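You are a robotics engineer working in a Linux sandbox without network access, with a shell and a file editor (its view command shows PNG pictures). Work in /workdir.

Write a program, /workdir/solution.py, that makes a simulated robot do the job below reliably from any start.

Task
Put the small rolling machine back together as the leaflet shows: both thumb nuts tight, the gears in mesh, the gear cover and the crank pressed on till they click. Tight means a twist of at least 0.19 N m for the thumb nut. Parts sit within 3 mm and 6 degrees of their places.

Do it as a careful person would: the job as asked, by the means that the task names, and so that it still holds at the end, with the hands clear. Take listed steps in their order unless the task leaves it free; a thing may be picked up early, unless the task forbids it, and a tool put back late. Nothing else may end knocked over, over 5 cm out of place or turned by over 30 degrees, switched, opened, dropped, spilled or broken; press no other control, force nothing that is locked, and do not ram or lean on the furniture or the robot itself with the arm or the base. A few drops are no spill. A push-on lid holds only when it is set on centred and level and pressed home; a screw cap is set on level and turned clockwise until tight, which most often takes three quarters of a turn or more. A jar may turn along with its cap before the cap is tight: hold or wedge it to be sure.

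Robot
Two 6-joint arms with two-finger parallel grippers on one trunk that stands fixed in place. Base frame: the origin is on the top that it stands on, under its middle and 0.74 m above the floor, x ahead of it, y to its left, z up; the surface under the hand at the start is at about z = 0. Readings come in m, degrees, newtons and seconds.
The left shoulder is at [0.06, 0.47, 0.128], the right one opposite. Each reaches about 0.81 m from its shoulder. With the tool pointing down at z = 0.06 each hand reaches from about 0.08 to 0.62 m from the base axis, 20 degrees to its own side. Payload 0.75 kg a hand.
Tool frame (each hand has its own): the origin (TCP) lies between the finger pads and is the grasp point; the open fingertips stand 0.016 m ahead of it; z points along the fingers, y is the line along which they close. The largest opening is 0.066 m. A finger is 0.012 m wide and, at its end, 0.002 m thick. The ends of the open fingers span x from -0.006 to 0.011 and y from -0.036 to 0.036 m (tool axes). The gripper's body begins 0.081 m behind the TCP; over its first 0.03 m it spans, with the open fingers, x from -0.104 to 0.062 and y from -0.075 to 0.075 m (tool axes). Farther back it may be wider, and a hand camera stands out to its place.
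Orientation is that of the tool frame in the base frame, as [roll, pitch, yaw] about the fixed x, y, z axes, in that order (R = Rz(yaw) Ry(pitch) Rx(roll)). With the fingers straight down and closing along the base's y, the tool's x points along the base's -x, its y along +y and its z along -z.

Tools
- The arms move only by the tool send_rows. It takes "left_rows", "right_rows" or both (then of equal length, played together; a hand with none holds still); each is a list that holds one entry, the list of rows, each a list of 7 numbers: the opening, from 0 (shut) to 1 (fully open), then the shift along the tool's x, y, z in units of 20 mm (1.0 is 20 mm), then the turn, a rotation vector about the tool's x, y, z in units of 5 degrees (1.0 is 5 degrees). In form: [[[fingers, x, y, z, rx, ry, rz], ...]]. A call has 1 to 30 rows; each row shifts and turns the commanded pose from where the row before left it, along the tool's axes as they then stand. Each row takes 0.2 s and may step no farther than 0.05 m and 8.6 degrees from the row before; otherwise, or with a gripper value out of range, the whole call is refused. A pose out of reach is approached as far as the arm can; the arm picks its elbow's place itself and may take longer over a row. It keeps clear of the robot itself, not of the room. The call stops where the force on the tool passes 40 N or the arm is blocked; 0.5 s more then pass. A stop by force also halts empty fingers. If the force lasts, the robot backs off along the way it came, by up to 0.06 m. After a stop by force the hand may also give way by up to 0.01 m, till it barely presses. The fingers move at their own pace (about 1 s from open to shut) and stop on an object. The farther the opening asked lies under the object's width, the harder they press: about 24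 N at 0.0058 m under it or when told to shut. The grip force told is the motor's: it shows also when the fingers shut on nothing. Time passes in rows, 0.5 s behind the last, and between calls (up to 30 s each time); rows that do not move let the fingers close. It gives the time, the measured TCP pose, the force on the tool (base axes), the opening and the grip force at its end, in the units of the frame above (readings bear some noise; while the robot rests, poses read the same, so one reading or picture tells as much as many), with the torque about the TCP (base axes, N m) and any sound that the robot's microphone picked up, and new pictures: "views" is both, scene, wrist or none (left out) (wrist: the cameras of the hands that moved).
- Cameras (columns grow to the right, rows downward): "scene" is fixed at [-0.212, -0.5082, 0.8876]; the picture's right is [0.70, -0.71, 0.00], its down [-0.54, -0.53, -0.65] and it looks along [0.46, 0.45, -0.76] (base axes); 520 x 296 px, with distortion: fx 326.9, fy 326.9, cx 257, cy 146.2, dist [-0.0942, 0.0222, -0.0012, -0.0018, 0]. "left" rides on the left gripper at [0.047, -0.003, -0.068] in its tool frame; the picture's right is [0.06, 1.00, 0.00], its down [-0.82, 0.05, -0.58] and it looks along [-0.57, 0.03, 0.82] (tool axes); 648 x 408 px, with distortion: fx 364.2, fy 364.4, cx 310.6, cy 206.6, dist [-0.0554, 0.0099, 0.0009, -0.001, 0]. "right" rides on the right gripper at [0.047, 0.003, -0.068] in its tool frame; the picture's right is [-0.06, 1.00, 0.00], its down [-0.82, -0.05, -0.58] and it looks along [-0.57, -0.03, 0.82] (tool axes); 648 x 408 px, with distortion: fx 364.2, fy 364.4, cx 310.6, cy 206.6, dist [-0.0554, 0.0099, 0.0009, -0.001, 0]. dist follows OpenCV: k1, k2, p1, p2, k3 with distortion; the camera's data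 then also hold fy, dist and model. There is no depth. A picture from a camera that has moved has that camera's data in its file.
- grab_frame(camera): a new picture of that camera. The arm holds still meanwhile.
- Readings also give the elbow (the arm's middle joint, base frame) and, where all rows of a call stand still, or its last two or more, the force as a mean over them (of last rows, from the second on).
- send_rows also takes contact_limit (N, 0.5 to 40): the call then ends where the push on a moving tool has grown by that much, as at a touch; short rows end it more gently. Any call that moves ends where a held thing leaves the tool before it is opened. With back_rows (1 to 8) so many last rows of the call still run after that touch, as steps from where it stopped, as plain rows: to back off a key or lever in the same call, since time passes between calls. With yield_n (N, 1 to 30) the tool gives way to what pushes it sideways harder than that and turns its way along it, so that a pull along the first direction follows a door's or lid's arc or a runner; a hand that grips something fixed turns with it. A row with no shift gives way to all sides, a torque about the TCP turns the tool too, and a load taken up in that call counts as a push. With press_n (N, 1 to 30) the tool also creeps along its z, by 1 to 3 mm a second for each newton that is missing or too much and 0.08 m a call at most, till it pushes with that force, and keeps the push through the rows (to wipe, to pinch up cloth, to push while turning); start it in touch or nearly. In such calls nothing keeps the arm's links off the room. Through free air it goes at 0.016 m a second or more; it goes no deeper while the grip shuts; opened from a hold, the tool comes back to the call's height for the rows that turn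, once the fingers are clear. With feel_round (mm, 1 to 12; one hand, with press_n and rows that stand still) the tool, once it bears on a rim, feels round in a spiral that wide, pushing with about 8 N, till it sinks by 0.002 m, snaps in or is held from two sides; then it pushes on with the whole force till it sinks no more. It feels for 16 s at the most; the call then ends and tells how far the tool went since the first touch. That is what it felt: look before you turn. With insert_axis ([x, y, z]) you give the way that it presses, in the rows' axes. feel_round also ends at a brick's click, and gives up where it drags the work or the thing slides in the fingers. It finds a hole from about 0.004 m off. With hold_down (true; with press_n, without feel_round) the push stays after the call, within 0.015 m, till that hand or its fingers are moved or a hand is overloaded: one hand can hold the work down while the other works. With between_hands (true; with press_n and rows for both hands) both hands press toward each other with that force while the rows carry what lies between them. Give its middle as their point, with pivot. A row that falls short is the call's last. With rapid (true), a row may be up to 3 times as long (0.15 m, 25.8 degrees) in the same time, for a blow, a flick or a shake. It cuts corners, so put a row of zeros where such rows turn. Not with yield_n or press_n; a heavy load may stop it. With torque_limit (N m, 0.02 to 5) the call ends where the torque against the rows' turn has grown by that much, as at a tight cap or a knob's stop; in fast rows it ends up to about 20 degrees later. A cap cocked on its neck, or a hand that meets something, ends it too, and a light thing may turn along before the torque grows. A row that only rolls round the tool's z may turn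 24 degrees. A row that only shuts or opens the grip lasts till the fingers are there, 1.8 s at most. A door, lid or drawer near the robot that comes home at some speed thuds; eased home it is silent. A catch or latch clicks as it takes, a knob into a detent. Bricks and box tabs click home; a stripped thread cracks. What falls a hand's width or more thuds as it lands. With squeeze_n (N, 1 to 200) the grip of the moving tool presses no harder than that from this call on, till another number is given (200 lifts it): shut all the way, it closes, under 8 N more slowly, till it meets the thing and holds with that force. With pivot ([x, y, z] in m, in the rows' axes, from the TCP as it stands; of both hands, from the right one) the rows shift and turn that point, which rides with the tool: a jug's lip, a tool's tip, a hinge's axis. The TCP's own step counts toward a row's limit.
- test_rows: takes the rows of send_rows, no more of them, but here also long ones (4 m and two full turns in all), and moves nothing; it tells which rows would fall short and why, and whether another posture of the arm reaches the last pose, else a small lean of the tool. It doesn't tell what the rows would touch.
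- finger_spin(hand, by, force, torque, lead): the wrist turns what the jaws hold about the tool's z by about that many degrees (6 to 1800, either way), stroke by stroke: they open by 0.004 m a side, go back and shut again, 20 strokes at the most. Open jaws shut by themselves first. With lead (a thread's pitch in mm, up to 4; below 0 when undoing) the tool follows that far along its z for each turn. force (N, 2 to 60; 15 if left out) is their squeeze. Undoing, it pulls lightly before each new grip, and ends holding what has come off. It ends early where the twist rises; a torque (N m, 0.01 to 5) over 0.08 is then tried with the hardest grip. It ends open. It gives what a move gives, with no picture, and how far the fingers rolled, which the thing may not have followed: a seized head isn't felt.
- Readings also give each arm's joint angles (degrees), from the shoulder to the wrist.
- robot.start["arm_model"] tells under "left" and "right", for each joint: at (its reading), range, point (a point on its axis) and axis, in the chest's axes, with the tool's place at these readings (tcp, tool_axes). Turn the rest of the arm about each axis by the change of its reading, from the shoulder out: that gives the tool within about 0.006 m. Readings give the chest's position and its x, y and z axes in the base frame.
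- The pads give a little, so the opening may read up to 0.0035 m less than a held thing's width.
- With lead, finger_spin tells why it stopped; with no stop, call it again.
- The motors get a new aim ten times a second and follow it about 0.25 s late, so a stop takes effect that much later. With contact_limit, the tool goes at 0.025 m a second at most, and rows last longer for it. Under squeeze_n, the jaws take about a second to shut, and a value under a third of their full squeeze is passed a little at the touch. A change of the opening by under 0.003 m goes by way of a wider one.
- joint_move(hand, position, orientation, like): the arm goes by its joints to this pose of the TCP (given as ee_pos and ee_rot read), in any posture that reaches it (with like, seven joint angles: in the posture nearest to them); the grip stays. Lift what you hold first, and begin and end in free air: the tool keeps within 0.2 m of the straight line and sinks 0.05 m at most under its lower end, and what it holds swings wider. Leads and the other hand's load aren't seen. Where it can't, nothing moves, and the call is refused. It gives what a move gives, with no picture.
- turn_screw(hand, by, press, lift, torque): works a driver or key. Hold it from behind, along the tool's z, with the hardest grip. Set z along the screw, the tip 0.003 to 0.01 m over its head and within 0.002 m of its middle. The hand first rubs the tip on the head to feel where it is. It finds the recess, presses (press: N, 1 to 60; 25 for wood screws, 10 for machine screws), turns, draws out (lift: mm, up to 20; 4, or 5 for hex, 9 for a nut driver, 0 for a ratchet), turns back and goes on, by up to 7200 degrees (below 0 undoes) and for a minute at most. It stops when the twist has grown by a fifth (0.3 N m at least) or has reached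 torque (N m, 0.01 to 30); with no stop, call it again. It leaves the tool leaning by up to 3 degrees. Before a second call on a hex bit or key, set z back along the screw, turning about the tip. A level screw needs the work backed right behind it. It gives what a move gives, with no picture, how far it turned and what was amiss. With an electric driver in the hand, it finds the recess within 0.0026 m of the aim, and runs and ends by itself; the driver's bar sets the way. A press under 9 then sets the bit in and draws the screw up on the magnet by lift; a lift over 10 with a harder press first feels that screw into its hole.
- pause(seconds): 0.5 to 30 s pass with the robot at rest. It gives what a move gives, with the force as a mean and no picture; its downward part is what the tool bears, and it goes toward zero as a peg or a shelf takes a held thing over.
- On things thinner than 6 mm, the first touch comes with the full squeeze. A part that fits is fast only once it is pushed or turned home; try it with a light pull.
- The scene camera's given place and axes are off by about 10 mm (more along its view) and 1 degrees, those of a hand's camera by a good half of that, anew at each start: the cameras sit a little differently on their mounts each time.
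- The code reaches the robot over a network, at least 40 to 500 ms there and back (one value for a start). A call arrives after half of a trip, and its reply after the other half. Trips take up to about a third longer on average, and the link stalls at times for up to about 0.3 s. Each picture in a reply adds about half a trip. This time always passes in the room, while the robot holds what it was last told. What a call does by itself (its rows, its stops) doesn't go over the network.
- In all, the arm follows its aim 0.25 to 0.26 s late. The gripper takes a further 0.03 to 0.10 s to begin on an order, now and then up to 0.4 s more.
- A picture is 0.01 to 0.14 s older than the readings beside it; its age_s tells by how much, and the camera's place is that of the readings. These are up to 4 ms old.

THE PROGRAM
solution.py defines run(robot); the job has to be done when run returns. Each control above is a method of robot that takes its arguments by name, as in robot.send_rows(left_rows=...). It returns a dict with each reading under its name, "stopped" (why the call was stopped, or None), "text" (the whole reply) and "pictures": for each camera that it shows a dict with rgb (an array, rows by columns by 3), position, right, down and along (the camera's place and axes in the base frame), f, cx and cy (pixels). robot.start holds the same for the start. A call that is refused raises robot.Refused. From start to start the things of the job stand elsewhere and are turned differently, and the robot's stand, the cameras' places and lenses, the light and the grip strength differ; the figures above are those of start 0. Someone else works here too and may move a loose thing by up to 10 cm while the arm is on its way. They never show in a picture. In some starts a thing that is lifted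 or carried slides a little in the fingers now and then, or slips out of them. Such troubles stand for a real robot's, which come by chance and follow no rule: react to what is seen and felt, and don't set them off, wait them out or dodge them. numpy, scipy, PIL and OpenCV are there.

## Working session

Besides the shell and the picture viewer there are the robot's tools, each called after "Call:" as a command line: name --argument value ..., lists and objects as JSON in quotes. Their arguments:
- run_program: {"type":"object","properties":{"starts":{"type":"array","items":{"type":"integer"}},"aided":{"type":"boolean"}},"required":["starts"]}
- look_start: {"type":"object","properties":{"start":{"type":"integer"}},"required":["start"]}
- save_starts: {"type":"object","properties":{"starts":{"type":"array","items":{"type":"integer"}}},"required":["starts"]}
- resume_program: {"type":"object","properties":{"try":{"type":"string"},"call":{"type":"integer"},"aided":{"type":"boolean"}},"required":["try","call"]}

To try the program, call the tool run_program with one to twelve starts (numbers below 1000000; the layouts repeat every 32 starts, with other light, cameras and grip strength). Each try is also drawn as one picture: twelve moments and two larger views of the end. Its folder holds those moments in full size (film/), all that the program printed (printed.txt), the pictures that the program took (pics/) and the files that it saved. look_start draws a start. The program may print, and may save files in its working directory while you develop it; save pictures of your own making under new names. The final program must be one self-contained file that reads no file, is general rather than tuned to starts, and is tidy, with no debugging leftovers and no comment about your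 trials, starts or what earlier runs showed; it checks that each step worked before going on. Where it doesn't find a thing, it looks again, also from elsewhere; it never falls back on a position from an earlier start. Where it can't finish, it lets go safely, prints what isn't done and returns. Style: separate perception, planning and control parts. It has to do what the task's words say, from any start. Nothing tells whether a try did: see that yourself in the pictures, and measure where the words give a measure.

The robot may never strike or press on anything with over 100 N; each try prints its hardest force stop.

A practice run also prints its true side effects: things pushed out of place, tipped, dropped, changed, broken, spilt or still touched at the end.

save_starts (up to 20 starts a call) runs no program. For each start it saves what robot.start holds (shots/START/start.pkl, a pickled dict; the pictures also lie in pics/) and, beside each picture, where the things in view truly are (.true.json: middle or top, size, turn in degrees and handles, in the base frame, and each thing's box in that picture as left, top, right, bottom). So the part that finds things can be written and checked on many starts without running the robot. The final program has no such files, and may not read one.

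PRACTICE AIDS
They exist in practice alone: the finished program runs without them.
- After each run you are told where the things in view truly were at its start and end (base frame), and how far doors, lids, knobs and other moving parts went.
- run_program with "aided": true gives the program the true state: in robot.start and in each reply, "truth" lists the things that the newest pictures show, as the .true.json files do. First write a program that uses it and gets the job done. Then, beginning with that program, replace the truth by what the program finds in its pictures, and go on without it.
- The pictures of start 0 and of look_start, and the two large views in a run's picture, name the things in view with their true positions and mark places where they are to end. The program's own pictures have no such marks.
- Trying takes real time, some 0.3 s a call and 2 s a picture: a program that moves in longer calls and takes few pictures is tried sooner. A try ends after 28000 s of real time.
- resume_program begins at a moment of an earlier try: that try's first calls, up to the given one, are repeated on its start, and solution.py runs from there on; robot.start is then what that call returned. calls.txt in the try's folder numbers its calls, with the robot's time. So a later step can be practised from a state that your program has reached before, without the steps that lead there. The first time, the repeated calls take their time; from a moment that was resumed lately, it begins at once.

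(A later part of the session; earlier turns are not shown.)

```bash
cd /workdir && cat src/d_vision.py
```

```text
# ---------------------------------------------------------------------------
# Perception: fitting a shape to a picture
# ---------------------------------------------------------------------------

LINEAR = ((np.arange(256) / 255) ** 2.2).astype(np.float32)


def sample(image, pixels):
    pixels = np.ascontiguousarray(pixels, np.float32)
    return cv2.remap(image, pixels, None, cv2.INTER_LINEAR, borderMode=cv2.BORDER_REPLICATE)


def edge_channels(gx, gy, weight):
    """Edge directions from colour gradients: two channels regardless of sign, two with it."""
    def total(image):
        return image[..., 0] + image[..., 1] + image[..., 2]
    xx, yy = total(gx * gx), total(gy * gy)
    plain, signed = weight / (xx + yy + 20.0 ** 2), weight / np.sqrt(3 * (xx + yy + 40.0 ** 2))
    return np.dstack([(xx - yy) * plain, 2 * total(gx * gy) * plain, total(gx) * signed, total(gy) * signed])


class Picture:
    """A picture in linear light with its lens, and where the camera stood."""

    def __init__(self, data):
        self.rgb = np.asarray(data["rgb"], np.uint8)
        light = cv2.GaussianBlur(LINEAR[self.rgb], (0, 0), 0.6)
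        self.light = light * np.float32(0.25 / max(np.percentile(light[::4, ::4, 1], 65), 0.01))
        self.size = np.array(self.rgb.shape[1::-1])
        self.focal = np.array([data["f"], data.get("fy", data["f"])])
        self.centre = np.array([data["cx"], data["cy"]])
        self.lens = np.array(data.get("dist", np.zeros(5)), float)
        u, _, v = np.linalg.svd(np.c_[data["right"], data["down"], data["along"]])
        self.pose = pose(u @ v, data["position"])
        self.free = np.zeros(self.rgb.shape[:2], np.float32)
        self.free[3:-3, 3:-3] = 1
        self.joints = None

    def project(self, points):
        """Pixels of points in the camera's frame."""
        depth = np.maximum(points[..., 2], 0.004)
        x, y = points[..., 0] / depth, points[..., 1] / depth
        r = np.minimum(x * x + y * y, 2)
        k1, k2, p1, p2, k3 = self.lens
        bent = np.stack([x * k + 2 * p1 * x * y + p2 * (r + 2 * x * x),
                         y * k + 2 * p2 * x * y + p1 * (r + 2 * y * y)], -1)
        return bent * self.focal + self.centre

    def pixels(self, points):
        """Pixels of points in the base frame."""
        return self.project(apply(inv(self.pose), points))

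    def shows(self, points):
        local = apply(inv(self.pose), np.atleast_2d(points))
        return (sample(self.free, self.project(local)[None])[0] > 0.99) & (local[:, 2] > 0.5 * norm(local))

    def mask_fingers(self, mount, opening):
        outline = np.array([[30, 70, -36], [30, 14, -36], [15.9, 17.4, -20], [8.9, 2.1, 15.5], [8.7, 0, 16],
                            [-1.2, 0, 16], [-25.5, 6.7, -50.3]]) * MM + opening / 2 * Y
        covered = np.zeros(self.free.shape, np.uint8)
        for side in (1, -1):
            pixels = self.project(apply(inv(mount), outline * [1, side, 1]))
            border = self.centre[0] + side * 2000
            polygon = np.vstack([pixels, [[pixels[-1, 0], 900], [border, 900], [border, pixels[0, 1]]]])
            cv2.fillPoly(covered, [np.clip(polygon, -3000, 3000).astype(np.int32)], 1)
        self.free[cv2.dilate(covered, np.ones((7, 7), np.uint8)) > 0] = 0

    @cached_property
    def colours(self):
        """Where the picture shows bare wood, blue and black."""
        red, green, blue = cv2.split(cv2.GaussianBlur(self.light, (0, 0), 1.0) + 1e-3)
        red, blue = np.log(red / green), np.log(blue / green)
        masks = {"wood": (blue > -1.7) & (blue < -0.4) & (red > -0.25) & (red < 0.5) & (green > 0.03),
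                 "blue": (blue > 0.45) & (blue - red > 1.0), "black": (green < 0.07) & (blue > -0.7) & (blue < 0.45)}
        return {name: mask & (self.free > 0) for name, mask in masks.items()}

    def look_up(self, mask, points):
        """For a sheet of points: 1 where they fall on a mask, and 1 where they are in view."""
        local = apply(inv(self.pose), points).astype(np.float32)
        pixels, ahead = self.project(local), local[..., 2] > 0.5 * norm(local)
        return sample(np.float32(mask), pixels) * ahead, sample(self.free, pixels) * ahead

    @lru_cache(6)
    def edge_map(self, blur):
        if blur:
            return cv2.GaussianBlur(self.edge_map(0), (0, 0), blur) * np.float32(np.hypot(1, blur / 1.5))
        tone = np.sqrt(self.light) * 255
        return edge_channels(cv2.Sobel(tone, -1, 1, 0) / 4, cv2.Sobel(tone, -1, 0, 1) / 4, self.free)

    def find_edges(self, pixels, normals, signs, reach):
        """How far along its normal each pixel is from the likeliest edge, and that edge's strength."""
        half = np.ceil(reach.max()) + 2
        steps = np.arange(-half - 1, half + 1.1, 0.5)
        along = normals[:, ::-1] * [1, -1]
        line = pixels[:, None] + steps[None, :, None] * normals[:, None]
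        light = sum(sample(self.light, line + k * along[:, None]) for k in (-1, 0, 1)) / 3
        tone = np.sqrt(light) * 255
        change, steps = tone[:, 4:] - tone[:, :-4], steps[2:-2]
        strength = norm(change) * (change.sum(2) * signs[:, None] >= 0)
        peaks = np.zeros_like(strength)
        peaks[:, 1:-1] = strength[:, 1:-1] * (strength[:, 1:-1] >= np.maximum(strength[:, :-2], strength[:, 2:]))
        liking = np.minimum(peaks, 50 + 0.1 * peaks) * np.exp(-(steps / reach[:, None]) ** 2)
        liking *= np.abs(steps) <= reach[:, None] + 0.25
        rows, best = np.arange(len(pixels)), liking.argmax(1)
        slope = norm(light[:, 4:] - light[:, :-4])
        near = np.clip(best[:, None] + np.arange(-2, 3), 1, len(steps) - 2)
        top = near[rows, slope[rows[:, None], near].argmax(1)]
        a, b, c = slope[rows, top - 1], slope[rows, top], slope[rows, top + 1]
        offset = steps[top] + 0.5 * np.clip(0.5 * (a - c) / np.minimum(a - 2 * b + c, -1e-9), -1, 1)
        return offset, peaks[rows, best] * (liking[rows, best] > 0)


@dataclass
class Fit:
    pose: np.ndarray        # of the thing, in the base frame
    information: np.ndarray  # what the edges tell of a twist in the thing's frame
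    spread: np.ndarray      # root of the twist's covariance afterwards
    support: float          # share of the edge points in view that lie on an edge
    count: int              # edge points in view
    evidence: float = 0.0   # length of outline that lies on an edge, less the length that does not


def spread_about(pivot, *values):
    """Root of a twist's covariance: so many mm along, and degrees about, axes through a pivot."""
    T = pivot if np.ndim(pivot) == 2 else pose(p=pivot)
    R, p = T[:3, :3], T[:3, 3]
    return np.block([[R, np.cross(p, R.T).T], [np.zeros((3, 3)), R]]) * sigmas(*values)


def visible_edges(picture, shape, T, others):
    eye = picture.pose[:3, 3]
    own_eye = apply(inv(T), eye)
    points, tangents, signs = shape.edges(own_eye)
    seen = ~shape.hides(points, own_eye, -0.35 * MM)
    for other in others:
        seen &= ~other.hides(apply(T, points), eye)
    return points[seen], tangents[seen], signs[seen]


def linearise(picture, T, points, tangents):
    """Pixels, edge normals, and how a twist of the thing moves each pixel along its normal."""
    to_camera = inv(picture.pose) @ T
    pixels = picture.project(apply(to_camera, points))
    moves = np.stack([picture.project(apply(to_camera, points + 1e-5 * e)) - pixels for e in (X, Y, Z)], 1) / 1e-5
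    along = unit(np.einsum("nk,nkc->nc", tangents, moves))
    normals = along[:, ::-1] * [-1, 1]
    slopes = np.einsum("nkc,nc->nk", moves, normals)
    return pixels, normals, np.hstack([slopes, np.cross(points, slopes)])


def search(picture, shape, T, spread, others):
    """The best pose within the spread, by annealing a cloud of poses on the edge map."""
    rng = np.random.default_rng(0)
    points, tangents, signs = visible_edges(picture, shape, T, others)
    near = norm((picture.pixels(apply(T, points)) - picture.centre) / picture.size) < 0.8
    chosen = rng.permutation(np.flatnonzero(near))[:220]
    if len(chosen) < 8:
        return np.zeros(spread.shape[1])
    points, tangents, signs = points[chosen], tangents[chosen], signs[chosen]
    _, normals, J = linearise(picture, T, points, tangents)
    J = J @ spread
    wobble = np.sqrt(np.mean((J * J).sum(1)))
    if wobble < 0.7:
        return np.zeros(spread.shape[1])
    nx, ny = normals.T
    plain = signs == 0
    wanted = np.c_[(nx * nx - ny * ny) * plain, 2 * nx * ny * plain, nx * signs, ny * signs].astype(np.float32)
    to_camera = inv(picture.pose) @ T

    def scores(cloud, blur):
        twists = cloud @ spread.T
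        R = (to_camera[:3, :3] @ Rotation.from_rotvec(twists[:, 3:]).as_matrix()).astype(np.float32)
        moved = points.astype(np.float32) @ R.transpose(0, 2, 1)
        moved += apply(to_camera, twists[:, :3])[:, None].astype(np.float32)
        found = np.einsum("snc,nc->sn", sample(picture.edge_map(blur), picture.project(moved)), wanted)
        return np.minimum(found, 0.9).mean(1) - 0.003 * (cloud * cloud).sum(1)

    blurs = [b for b in (8, 4, 2) if b < wobble / 2] + [1, 1]
    cloud = rng.normal(size=(3000 if wobble > 4 else 800, spread.shape[1])) * 1.2
    cloud[0] = 0
    for blur in blurs:
        root = np.linalg.cholesky(np.linalg.inv(np.eye(J.shape[1]) + J.T @ J / len(J) / (0.6 * blur) ** 2))
        for keep in (40, 15):
            elite = cloud[np.argsort(-scores(cloud, blur))[:keep]]
            cloud = np.vstack([elite, np.repeat(elite, 400 // keep, 0)])
            cloud[keep:] += rng.normal(size=cloud[keep:].shape) @ root.T * rng.uniform(0.2, 1, (len(cloud) - keep, 1))
    return cloud[np.argmax(scores(cloud, 1))]


def locate(picture, shape, guess, spread, others=()):
    """Fit a shape to a picture, from a guess of its pose and the spread of that guess."""
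    k = spread.shape[1]
    z = search(picture, shape, guess, spread, others)
    for reach in (3.0, 2.0, 1.5, 1.5):
        T = guess @ twist(spread @ z)
        points, tangents, signs = visible_edges(picture, shape, T, others)
        seen = picture.shows(apply(T, points)) if len(points) else np.zeros(0, bool)
        if seen.sum() < 8:
            return Fit(guess, np.zeros((6, 6)), spread, 0.0, int(seen.sum()))
        pixels, normals, J = linearise(picture, T, points[seen], tangents[seen])
        offset, strength = picture.find_edges(pixels, normals, signs[seen], np.full(len(pixels), reach))
        share = np.clip(cKDTree(pixels).query(pixels, 2)[0][:, 1] / 1.5, 0.05, 1)
        trust = share * strength ** 2 / (strength ** 2 + 14.0 ** 2) / 0.45 ** 2
        A, step = J @ spread, np.zeros(k)
        for _ in range(5):
            miss = offset - A @ step
            weight = trust / (1 + (miss / (0.35 * reach)) ** 2) ** 2
            H = A.T @ (A * weight[:, None]) + np.eye(k)
            step = np.linalg.solve(H, A.T @ (weight * offset) - z)
        z = z + step
    hits = (np.abs(miss) < 0.9) * np.minimum(strength / 16, 1)
    after = spread @ np.linalg.cholesky(np.linalg.inv(H))
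    return Fit(guess @ twist(spread @ z), J.T @ (J * weight[:, None]), after, share @ hits / share.sum(), len(pixels),
               share @ (1.5 * hits - 0.5))


def track(picture, shape, guess, tight, wide, others=()):
    """Fit a shape that has most likely stayed where it was, but may have moved."""
    best = locate(picture, shape, guess, tight, others)
    for _ in range(3):
        moved = locate(picture, shape, best.pose, wide, others)
        if moved.evidence < best.evidence + 0.08 * abs(best.evidence) + 3:
            break
        best = moved
    return best


def doubt_left(picture, thing, spread, point, others):
    """How far sideways a point of a thing would still be in doubt after a fit, and from how many edge points."""
    points, tangents, _ = visible_edges(picture, thing.shape, thing.pose, others)
    seen = picture.shows(apply(thing.pose, points)) if len(points) else []
    if np.sum(seen) >= 8:
        A = linearise(picture, thing.pose, points[seen], tangents[seen])[2] @ spread / 1.5
        spread = spread @ np.linalg.cholesky(np.linalg.inv(A.T @ A + np.eye(A.shape[1])))
    return np.linalg.norm((spread[:3].T + np.cross(spread[3:].T, point))[:, :2]), np.sum(seen)


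# ---------------------------------------------------------------------------
# Perception: calibrating a hand's camera and its arm
# ---------------------------------------------------------------------------

def fit_mount(shots, mount):
    """How the camera sits on the hand, from (picture, opening) pairs that show the fingers."""
    tool = inv(mount)
    spread = spread_about(mount, 5, 5, 7, 0.5, 0.5, 0.5)
    support = []
    for picture, opening in shots:
        picture.pose = np.eye(4)
        fit = locate(picture, finger_shape(opening), tool, spread)
        support.append(fit.support)
        if fit.support > 0.7:
            tool, spread = fit.pose, fit.spread
    if max(support) <= 0.7:
        raise Trouble("the hand's camera does not show its fingers")
    return inv(tool)


class Calibration:
    """Joint offsets, sag and camera mount of an arm, from views of one thing on the table."""

    PRIOR = np.r_[np.array([1.5, 0.35, 0.35, 3, 3, 4, 0.2, 0.2, 0.3]) * DEG,
                  sigmas(0.5, 0.15, 0.4, 0.1, 0.3, 0.2), sigmas(30, 30, 0.3, 0.02, 0.02, 10)]
    SCATTER = np.diag(sigmas(0.25, 0.25, 0.25, 0.06, 0.06, 0.06) ** 2)

    def __init__(self, chain, mount, landmark):
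        self.chain, self.first_mount, self.first_landmark = chain, mount, landmark
        self.x = np.r_[chain.offsets, chain.sag, np.zeros(12)]
        self.root = np.diag(self.PRIOR)
        self.views, self.misses = [], []

    @property
    def agreeing(self):
        """How many views the calibration explains."""
        return np.sum(np.less(self.misses, 60))

    def mount(self, x=None):
        return twist((self.x if x is None else x)[9:15]) @ self.first_mount

    def landmark(self, x=None):
        return self.first_landmark @ twist((self.x if x is None else x)[15:])

    def seen_from(self, q, x):
        return inv(self.chain.forward(q + self.chain.slack(q, x[:6], x[6:9])) @ self.mount(x)) @ self.landmark(x)

    def miss(self, q, seen, x):
        D = inv(seen) @ self.seen_from(q, x)
        return np.r_[D[:3, 3], rotvec(D[:3, :3])]

    def slopes(self, q, seen):
        here = self.miss(q, seen, self.x)
        return np.array([self.miss(q, seen, self.x + e) - here for e in 1e-6 * np.eye(len(self.x))]).T / 1e-6

    def spread(self, q):
        """How far off the landmark may appear from these joints."""
        A = self.slopes(q, self.seen_from(q, self.x)) @ self.root
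        return np.linalg.cholesky(2 * A @ A.T + 9 * self.SCATTER)

    def take_in(self, picture, shape):
        """Learn from a picture of the landmark; tells whether it shows the landmark well."""
        guess, q = self.landmark(), picture.joints
        spreads = [spread_about(inv(guess) @ picture.pose, 10, 10, 8, 2.5, 2.5, 4)] + [self.spread(q)] * bool(self.views)
        # A wide search can settle on the outline with the lean still wrong, so a second one turns about the top face.
        leaning = spread_about(shape.points[0] * Z, 1.5, 1.5, 4, 3, 3, 1)
        fit = max((track(picture, shape, locate(picture, shape, guess, spread).pose, leaning, leaning)
                   for spread in spreads), key=lambda fit: fit.evidence)
        if fit.support > 0.75:
            self.add(q, inv(picture.pose) @ fit.pose, fit.information)
        return fit.support > 0.75

    def add(self, q, seen, information):
        covariance = np.linalg.inv(information + np.eye(6)) + self.SCATTER
        self.views.append((q, seen, np.linalg.inv(np.linalg.cholesky(covariance))))
        for _ in range(4):
            H, b, self.misses = np.diag(self.PRIOR ** -2), self.x / self.PRIOR ** 2, []
            for joints, found, whiten in self.views:
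                r, A = whiten @ self.miss(joints, found, self.x), whiten @ self.slopes(joints, found)
                self.misses.append(r @ r)
                weight = 1 / (1 + r @ r / 30) if len(self.views) > 3 else 1
                H, b = H + weight * A.T @ A, b + weight * A.T @ r
            self.x = self.x - np.linalg.solve(H, b)
        self.root = np.linalg.cholesky(np.linalg.inv(H))
        self.chain.offsets, self.chain.sag = self.x[:6], self.x[6:9]
```

```bash
cd /workdir && cat src/e_scan.py src/f_bench.py
```

```text
# ---------------------------------------------------------------------------
# Perception: finding things anywhere on the table
# ---------------------------------------------------------------------------

def sheet_of(xs, ys):
    """A grid of points on the table."""
    return np.stack(np.meshgrid(xs, ys, [0.0], indexing="ij"), -1)[:, :, 0]


class Overhead:
    """A picture's edges as they would lie on level planes, to slide outlines over."""

    CELL, LAYER, HALF, MARGIN = 1.5 * MM, 4 * MM, 190, 80

    def __init__(self, picture):
        self.picture = picture
        eye, along = picture.pose[:3, 3], picture.pose[:3, 2]
        self.grid = sheet_of(*(eye + 0.8 * eye[2] * along)[:2, None] + np.arange(-self.HALF, self.HALF) * self.CELL)
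        wood, seen = (cv2.blur(image, (101, 101)) for image in picture.look_up(picture.colours["wood"], self.grid))
        self.on_table = wood > 0.2 * seen + 0.02
        self.tone = cv2.GaussianBlur(np.sqrt(picture.light) * 255, (0, 0), 0.5)

    @lru_cache(10)
    def layer(self, level):
        points = apply(inv(self.picture.pose), self.grid + level * self.LAYER * Z).astype(np.float32)
        pixels = self.picture.project(points)
        free = cv2.erode(sample(self.picture.free, pixels), np.ones((3, 3))) > 0.99
        tone = sample(self.tone, pixels)
        gy, gx = cv2.Sobel(tone, -1, 1, 0) / 4, cv2.Sobel(tone, -1, 0, 1) / 4
        return edge_channels(gx, gy, 1.0), free

    @lru_cache(100)
    def answer(self, level, sector, signed):
        """How well each cell fits an edge whose normal lies in a sector of 15 degrees, in hundredths."""
        channels, free = self.layer(level)
        angle, first = (sector * 15 * DEG, 2) if signed else (sector * 30 * DEG, 0)
        fit = np.float32(np.cos(angle)) * channels[..., first] + np.float32(np.sin(angle)) * channels[..., first + 1]
        fit = cv2.blur(cv2.dilate(100 * fit * np.abs(fit), np.ones((3, 3))), (2, 2), anchor=(0, 0))
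        return np.pad(np.where(free, fit, 25).astype(np.int16), self.MARGIN)

    def candidates(self, shape, rest, most):
        """(score, pose) where the outline of a thing that rests like this fits best."""
        points, normals, signs = outline(shape, rest)
        middle = (points.min(0) + points.max(0)) / 2 * [1, 1, 0]
        period = shape.period if lean_of(rest) < DEG else 2 * np.pi
        n = int(period * norm((points - middle)[:, :2]).max() / (4 * MM)) + 1
        size = 2 * self.HALF
        best, turns = np.full((size, size), -9999, np.int16), np.zeros((size, size))
        for yaw in np.arange(n) * period / n:
            cells = np.rint((points - middle) @ rot(-yaw * Z) / [self.CELL, self.CELL, self.LAYER]).astype(int)
            sectors = np.rint((normals + yaw) / (15 * DEG)).astype(int) % np.where(signs, 24, 12)
            total = np.zeros((size, size), np.int16)
            for (i, j, level), sector, sign in zip(cells + [self.MARGIN, self.MARGIN, 0], sectors, signs):
                total += self.answer(level, sector, sign != 0)[i:i + size, j:j + size]
            turns[total > best] = yaw
            best = np.maximum(best, total)
        best, found = best * self.on_table, []
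        for _ in range(most):
            i, j = np.unravel_index(best.argmax(), best.shape)
            found.append((best[i, j] / len(points) / 100, upright(self.grid[i, j], turns[i, j]) @ pose(p=-middle) @ rest))
            best[max(i - 10, 0):i + 11, max(j - 10, 0):j + 11] = 0
        return found


def outline(shape, rest, most=64):
    """Points, directions of the normals and signs of the level edges that a resting thing shows from above."""
    eye = apply(inv(rest), 5 * Z)
    points, tangents, signs = shape.edges(eye)
    hidden = sum(shape.hides(points, apply(inv(rest), [np.cos(a), np.sin(a), 2]), -0.35 * MM) for a in range(6))
    hidden[len(shape.facing(eye).points):] = 0
    keep = np.flatnonzero((np.abs(tangents @ rest[2, :3]) < 0.3) & (hidden < 2))
    keep = keep[np.unique(np.linspace(0, len(keep) - 1, most).astype(int))]
    tangents = tangents[keep] @ rest[:3, :3].T
    return apply(rest, points[keep]), np.arctan2(-tangents[:, 0], tangents[:, 1]), signs[keep]


def silhouette(picture, things):
    """The pixels that these things cover."""
    inside = np.zeros(picture.free.shape, np.uint8)
    for thing in things:
        for solid in thing.shape.solid_corners:
            corners = apply(inv(picture.pose) @ thing.pose, solid)
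            if np.all(corners[:, 2] > 0.3 * norm(corners)):
                cv2.fillConvexPoly(inside, cv2.convexHull(np.rint(picture.project(corners)).astype(np.int32)), 1)
    return inside


def stands_free(picture, thing, known):
    """Whether a thing is mostly in view, with bare wood or known things round it."""
    if picture.shows(apply(thing.pose, thing.shape.points)).mean() < 0.6:
        return False
    gap = cv2.distanceTransform(1 - silhouette(picture, [thing]), cv2.DIST_L2, 3)
    gap *= norm(thing.middle - picture.pose[:3, 3]) / picture.focal[0]
    band = (gap > 4 * MM) & (gap < 12 * MM) & (silhouette(picture, known) == 0)
    return picture.colours["wood"][band].sum() >= 0.35 * picture.free[band].sum()


def has_its_tint(picture, thing):
    if thing.shape not in TINTS:
        return True
    inside = silhouette(picture, [thing]) * picture.free > 0
    red, green, blue = np.median(picture.light[inside], 0) + 1e-3 if inside.any() else np.ones(3)
    tint = np.array(TINTS[thing.shape])
    return np.all(np.abs(np.log([red / green, blue / green, green / 0.25]) - tint) < [0.4, 0.5, 1.0] + 0.4 * np.abs(tint))


def is_new(thing, known):
    """Whether a thing takes other room than the known things do."""
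    skin = thing.skin[::3]
    return all(np.mean(other.distance(skin) < 1.5 * MM) < 0.5 for other in known)


def on_top(thing, way, known):
    """A thing raised along a way until it is out of the known things; None if that is far."""
    sight, skin = way / way[2], thing.skin[::3]
    known = [other for other in known if other.distance(skin).min() < 0.03]
    for height in np.arange(0, 0.045, 2 * MM):
        if all(np.mean(other.distance(skin + height * sight) < -MM) < 0.03 for other in known):
            return Thing(thing.shape, pose(p=height * sight) @ thing.pose)
    return None


def rest_spread(shape, T, across, up=1.5, lean=0.4, turn=3):
    """The spread of a resting thing whose place is known to so many mm."""
    thing = Thing(shape, T)
    turn = 0 if shape.period == 0 and lean_of(T) < DEG else 8 if shape is GEAR else turn
    return spread_about(inv(T) @ pose(p=[*thing.middle[:2], thing.heights[0]]), across, across, up, lean, lean, turn)


def loose_spread(thing, eye):
    """The spread of a thing whose outline was matched as if on the table; it may lie on another, or lean on it."""
    sight = unit(eye - thing.middle)
    across = unit(np.cross(sight, X))
    pivot = inv(thing.pose) @ pose(np.c_[across, np.cross(sight, across), sight], thing.middle)
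    turn = 3 + 4 * MM / thing.shape.size / DEG
    return spread_about(pivot, 2.5, 2.5, 9, turn + 3, turn + 3, turn)


def sightings(overhead, shape, rest, spread_of, known=(), least=0.62):
    """Fits of the things of one shape that a picture seems to show, apart from known things."""
    picture, fits = overhead.picture, []
    for score, T in overhead.candidates(shape, rest, 3 if shape.corners.max() > 0.03 else 6):
        near = [other for other in known if other.distance(T[:3, 3]) < 0.25]
        thing = on_top(Thing(shape, T), picture.pose[:3, 3] - T[:3, 3], near) if score > 0.3 else None
        if thing is None or not stands_free(picture, thing, near):
            continue
        fit = locate(picture, shape, thing.pose, spread_of(thing), near)
        thing.pose = fit.pose
        if fit.support > least and is_new(thing, near) and has_its_tint(picture, thing):
            fits.append(fit)
    return fits


class Search:
    """Gathers the sightings of the parts as they are laid out from many pictures and weighs them."""

    SURE, LIKELY = 0.55, 0.12

    def __init__(self):
        self.hunches = []

    def add(self, picture):
        overhead, sure = Overhead(picture), self.found(self.SURE)
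        for shape in self.missing(self.SURE):
            for fit in sightings(overhead, shape, laid_out(shape), lambda thing: rest_spread(shape, thing.pose, 2.5), sure):
                thing, merit = Thing(shape, fit.pose), fit.support - 0.6
                self.hunches.append((thing, merit, merit / norm(thing.middle - picture.pose[:3, 3]) ** 2))

    def found(self, least=LIKELY):
        """The things that were seen well enough, no two in one place and no more than there are."""
        def total(thing):
            return sum(merit for other, merit, _ in self.hunches
                       if other.shape is thing.shape and norm(other.middle - thing.middle) < 15 * MM)

        chosen = []
        for thing, _, quality in sorted(self.hunches, key=lambda hunch: (-round(total(hunch[0]), 6), -hunch[2])):
            room = sum(other.shape is thing.shape for other in chosen) < LOOSE[thing.shape]
            if room and total(thing) >= least and all(other.distance(thing.middle) > 5 * MM for other in chosen):
                chosen.append(thing)
        return chosen

    def missing(self, least=LIKELY):
        shapes = [thing.shape for thing in self.found(least)]
        return [shape for shape, count in LOOSE.items() if shapes.count(shape) < count]


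def column_map(pictures, shape, grid, known=()):
    """For each cell of a grid, how much of the column over it has the colour of a wiper or a tube."""
    hits, seen = 0, 3
    for picture in pictures:
        alike = silhouette(picture, [thing for thing in known if thing.shape in (shape, MAST, FOOT)])
        mask = picture.colours["blue" if shape is WIPER else "black"] & (cv2.dilate(alike, np.ones((7, 7))) == 0)
        for z in (0.035, 0.06, 0.085, 0.108):
            hit, shown = picture.look_up(mask, grid + z * Z)
            hits, seen = hits + hit, seen + shown
    return hits / seen


def standing(pictures, shape, near, known):
    """Poses in which a wiper or a tube may stand on end within 0.2 m of a place."""
    if shape in (WIPER, TUBE):
        grid = sheet_of(*near[:2, None] + np.arange(-80, 81) * 2.5 * MM)
        columns = cv2.blur(column_map(pictures, shape, grid, known), (2, 2))
        for _ in range(2):
            place = grid.reshape(-1, 3)[columns.argmax()]
            if columns.max() > 0.2:
                yield from (upright(place, yaw) for yaw in np.arange(0, shape.period or 1, 30 * DEG))
            columns *= norm(grid - place) > 18 * MM


def turned(thing):
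    """Poses in which a thing rests at the same place, but another way up or round."""
    centre, heading = thing.shape.skin.mean(0), yaw_to(thing.pose[:, 2])
    for rest in resting(thing.shape):
        for yaw in np.arange(0, 2 * np.pi if lean_of(rest) > DEG else thing.shape.period or 1, 30 * DEG):
            T = upright((0, 0, 0), heading + yaw) @ rest
            yield pose(p=(apply(thing.pose, centre) - apply(T, centre)) * [1, 1, 0]) @ T


def resting_fits(picture, shape, guesses, known):
    """Fits of a thing that rests level, on the table or on a known thing, at about these poses."""
    things = [on_top(Thing(shape, T), Z, known) for T in guesses]
    return [locate(picture, shape, thing.pose, rest_spread(shape, thing.pose, 5, 2, 1.5, 10), known)
            for thing in things if thing]


def hunches(picture, shape, known):
    """Fits of what in a picture may be a lost thing, which can lie any way up."""
    overhead, eye = Overhead(picture), picture.pose[:3, 3]
    fits = [fit for rest in resting(shape)
            for fit in sightings(overhead, shape, rest, lambda thing: loose_spread(thing, eye), known, 0.4)]
    ends = resting_fits(picture, shape, standing([picture], shape, overhead.grid.mean((0, 1)), known), known)
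    return fits + [fit for fit in ends if fit.support > 0.4 and is_new(Thing(shape, fit.pose), known)]


def identify(pictures, thing, known):
    """(support, pose) of what fits all the pictures best, at about the place of a hunch."""
    shape, known = thing.shape, [other for other in known if other.distance(thing.middle) < 0.3]
    slack = spread_about(shape.bounds.mean(0), 0.7, 0.7, 0.7, 0.7, 0.7, 0.7)

    def confirm(fit):
        chain = [fit]
        for picture in pictures * 2:
            spread = np.linalg.cholesky(4 * chain[-1].spread @ chain[-1].spread.T + slack @ slack.T)
            chain.append(locate(picture, shape, chain[-1].pose, spread, known))
        seen = [fit for fit in chain[-len(pictures):] if fit.count > 15]
        found = Thing(shape, chain[-1].pose)
        if len(seen) < 2 or not is_new(found, known) or found.heights[0] < -7 * MM:
            return -np.inf, 0, fit.pose
        return sum(fit.evidence for fit in seen), np.mean([fit.support for fit in seen]), seen[-1].pose

    def best_of(fits, most):
        return [confirm(fit) for fit in sorted(fits, key=lambda fit: -fit.evidence)[:most]]

    results = [(-np.inf, 0, thing.pose)]
    for picture in pictures:
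        results += best_of([fit for fit in hunches(picture, shape, known)
                            if norm(Thing(shape, fit.pose).middle - thing.middle) < 0.03 + shape.size / 2], 3)
    guesses = list(turned(Thing(shape, max(results, key=lambda result: result[0])[2])))
    guesses += standing(pictures, shape, thing.middle, known)
    for picture in pictures:
        results += best_of(resting_fits(picture, shape, guesses, known), 3)
    return max(results, key=lambda result: result[0])[1:]


def rack_guesses(pictures, racked):
    """Likely poses of the rack, from where blue wipers and black tubes stand."""
    cell, margin = 3 * MM, 30
    grid = sheet_of(np.arange(-0.1, 0.65, cell), np.arange(-0.3, 0.7, cell))
    columns = {shape: np.pad(cv2.dilate(column_map(pictures, shape, grid), np.ones((3, 3))), margin)
               for shape in (WIPER, TUBE)}
    guesses = []
    for yaw in np.arange(0, 360, 2) * DEG:
        total = 0
        for shape, place in racked:
            if shape in columns:
                i, j = np.rint(rot(yaw * Z) @ place * MM / cell).astype(int)[:2] + margin
                total = total + columns[shape][i:i + grid.shape[0], j:j + grid.shape[1]] * (1 + (shape is WIPER))
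        guesses.append((np.max(total), upright(grid.reshape(-1, 3)[np.argmax(total)], yaw)))
    chosen = []
    for _, T in sorted(guesses, key=lambda guess: -guess[0]):
        if all(abs(wrap(yaw_of(T) - yaw_of(other))) > 20 * DEG for other in chosen):
            chosen.append(T)
    return chosen[:3]


class TableMap:
    """Where the pictures have shown bare table, and what follows for wall, leaflets and clutter."""

    CELL = 4 * MM
    XS, YS = np.arange(-0.2, 0.8, CELL), np.arange(-0.8, 0.8, CELL)
    NEAREST_LEAFLET, NEAREST_WALL = 0.41, 0.57

    def __init__(self):
        self.grid = sheet_of(self.XS, self.YS)
        self.wood, self.seen = np.zeros((2,) + self.grid.shape[:2])

    def add(self, picture, things):
        wood, seen = picture.look_up(picture.colours["wood"], self.grid)
        eye = picture.pose[:3, 3]
        seen *= norm(self.grid - eye) < 0.52
        cells = seen > 0
        for thing in things:
            seen[cells] *= ~thing.hides(self.grid[cells], eye)
        self.wood += wood * seen
        self.seen += seen

    def covered(self, things, margin):
        """The cells under things or within a margin of them."""
        image = np.zeros(self.wood.shape, np.uint8)
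        for thing in things:
            cells = (apply(thing.pose, thing.shape.corners)[:, 1::-1] - [self.YS[0], self.XS[0]]) / self.CELL
            cv2.fillConvexPoly(image, cv2.convexHull(np.rint(cells).astype(np.int32)), 1)
        return cv2.distanceTransform(1 - image, cv2.DIST_L2, 3) * self.CELL <= margin

    def clear(self, things):
        """Count the places of these things as table: they are allowed for as things."""
        cells = self.covered(things, 16 * MM)
        self.wood[cells] = self.seen[cells] = 1

    @property
    def bare(self):
        return self.wood > 0.4 * self.seen + 0.3

    def wall(self):
        """How far to the left the table is known to reach."""
        bare = cv2.morphologyEx(self.bare.astype(np.uint8), cv2.MORPH_OPEN, np.ones((5, 5)))
        rows = bare[(self.XS > 0.15) & (self.XS < 0.6)].sum(0) >= 15
        return max(self.NEAREST_WALL, self.YS[rows].max(initial=0))

    def leaflet_front(self):
        """For each y, the x at which a leaflet may begin."""
        bare = cv2.morphologyEx(self.bare.astype(np.uint8), cv2.MORPH_OPEN, np.ones((5, 5)))
        bare[self.XS < self.NEAREST_LEAFLET] = 1
        blocked = cv2.dilate(bare, np.ones((12, 1)), anchor=(0, 0)) == 0
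        blocked[-1] = True
        return self.XS[blocked.argmax(0)]

    def obstacles(self):
        """Points on the leaning leaflets, and over whatever else is not bare table."""
        front = self.leaflet_front()
        foot = np.c_[cv2.erode(front[None], np.ones((1, 3)))[0], self.YS, 0 * front][::3]
        leaflets = [foot + z * np.array([LEAFLET_LEAN, 0, 1]) for z in np.linspace(0, LEAFLET_HEIGHT, 15)]
        strange = cv2.erode(((self.seen > 0.5) & ~self.bare).astype(np.uint8), np.ones((2, 2))) > 0
        strange &= (self.XS[:, None] < front - 0.01) & (self.XS[:, None] > 0.0) & (self.YS < -0.25)
        low = self.grid[::2, ::2][strange[::2, ::2]]
        far = sheet_of(np.arange(0.17, 0.45, 0.025), np.arange(-0.8, -0.42, 0.025)).reshape(-1, 3)
        return np.vstack(leaflets + [low + z * Z for z in (0.015, 0.04)] + [far + z * Z for z in (0.07, 0.115)])

    def room(self, things):
        """A function that tells how much bare table there is round the places under points."""
        free = (self.bare & ~self.covered(things, 0)).astype(np.uint8)
        room = cv2.distanceTransform(cv2.morphologyEx(free, cv2.MORPH_CLOSE, np.ones((2, 2))), cv2.DIST_L2, 3)
        return lambda points: self.CELL * sample(room, (points[..., 1::-1] - [self.YS[0], self.XS[0]]) / self.CELL)


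class Bench:
    """What is known of the table and the things on it."""

    FOG = 0.185

    def __init__(self, shoulders):
        self.fixtures = [Thing(MAST, np.eye(4))] + [Thing(FOOT, shift(x, y)) for x, y, _ in shoulders]
        self.parts, self.machine, self.rack = [], None, None
        self.table = TableMap()
        self.floor = self.FOG
        self.read_map()

    def read_map(self):
        self.table.clear(self.things())
        self.wall, self.clutter = self.table.wall(), self.table.obstacles()

    def things(self, *skip):
        return [thing for thing in self.fixtures + self.parts + [self.machine, self.rack] if thing and thing not in skip]

    def near(self, thing):
        """The things that may hide this one."""
        return [other for other in self.things(thing) if other.distance(thing.middle) < 0.15]

    def points(self, *skip):
        return np.vstack([self.clutter] + [thing.skin for thing in self.things(*skip)])
```

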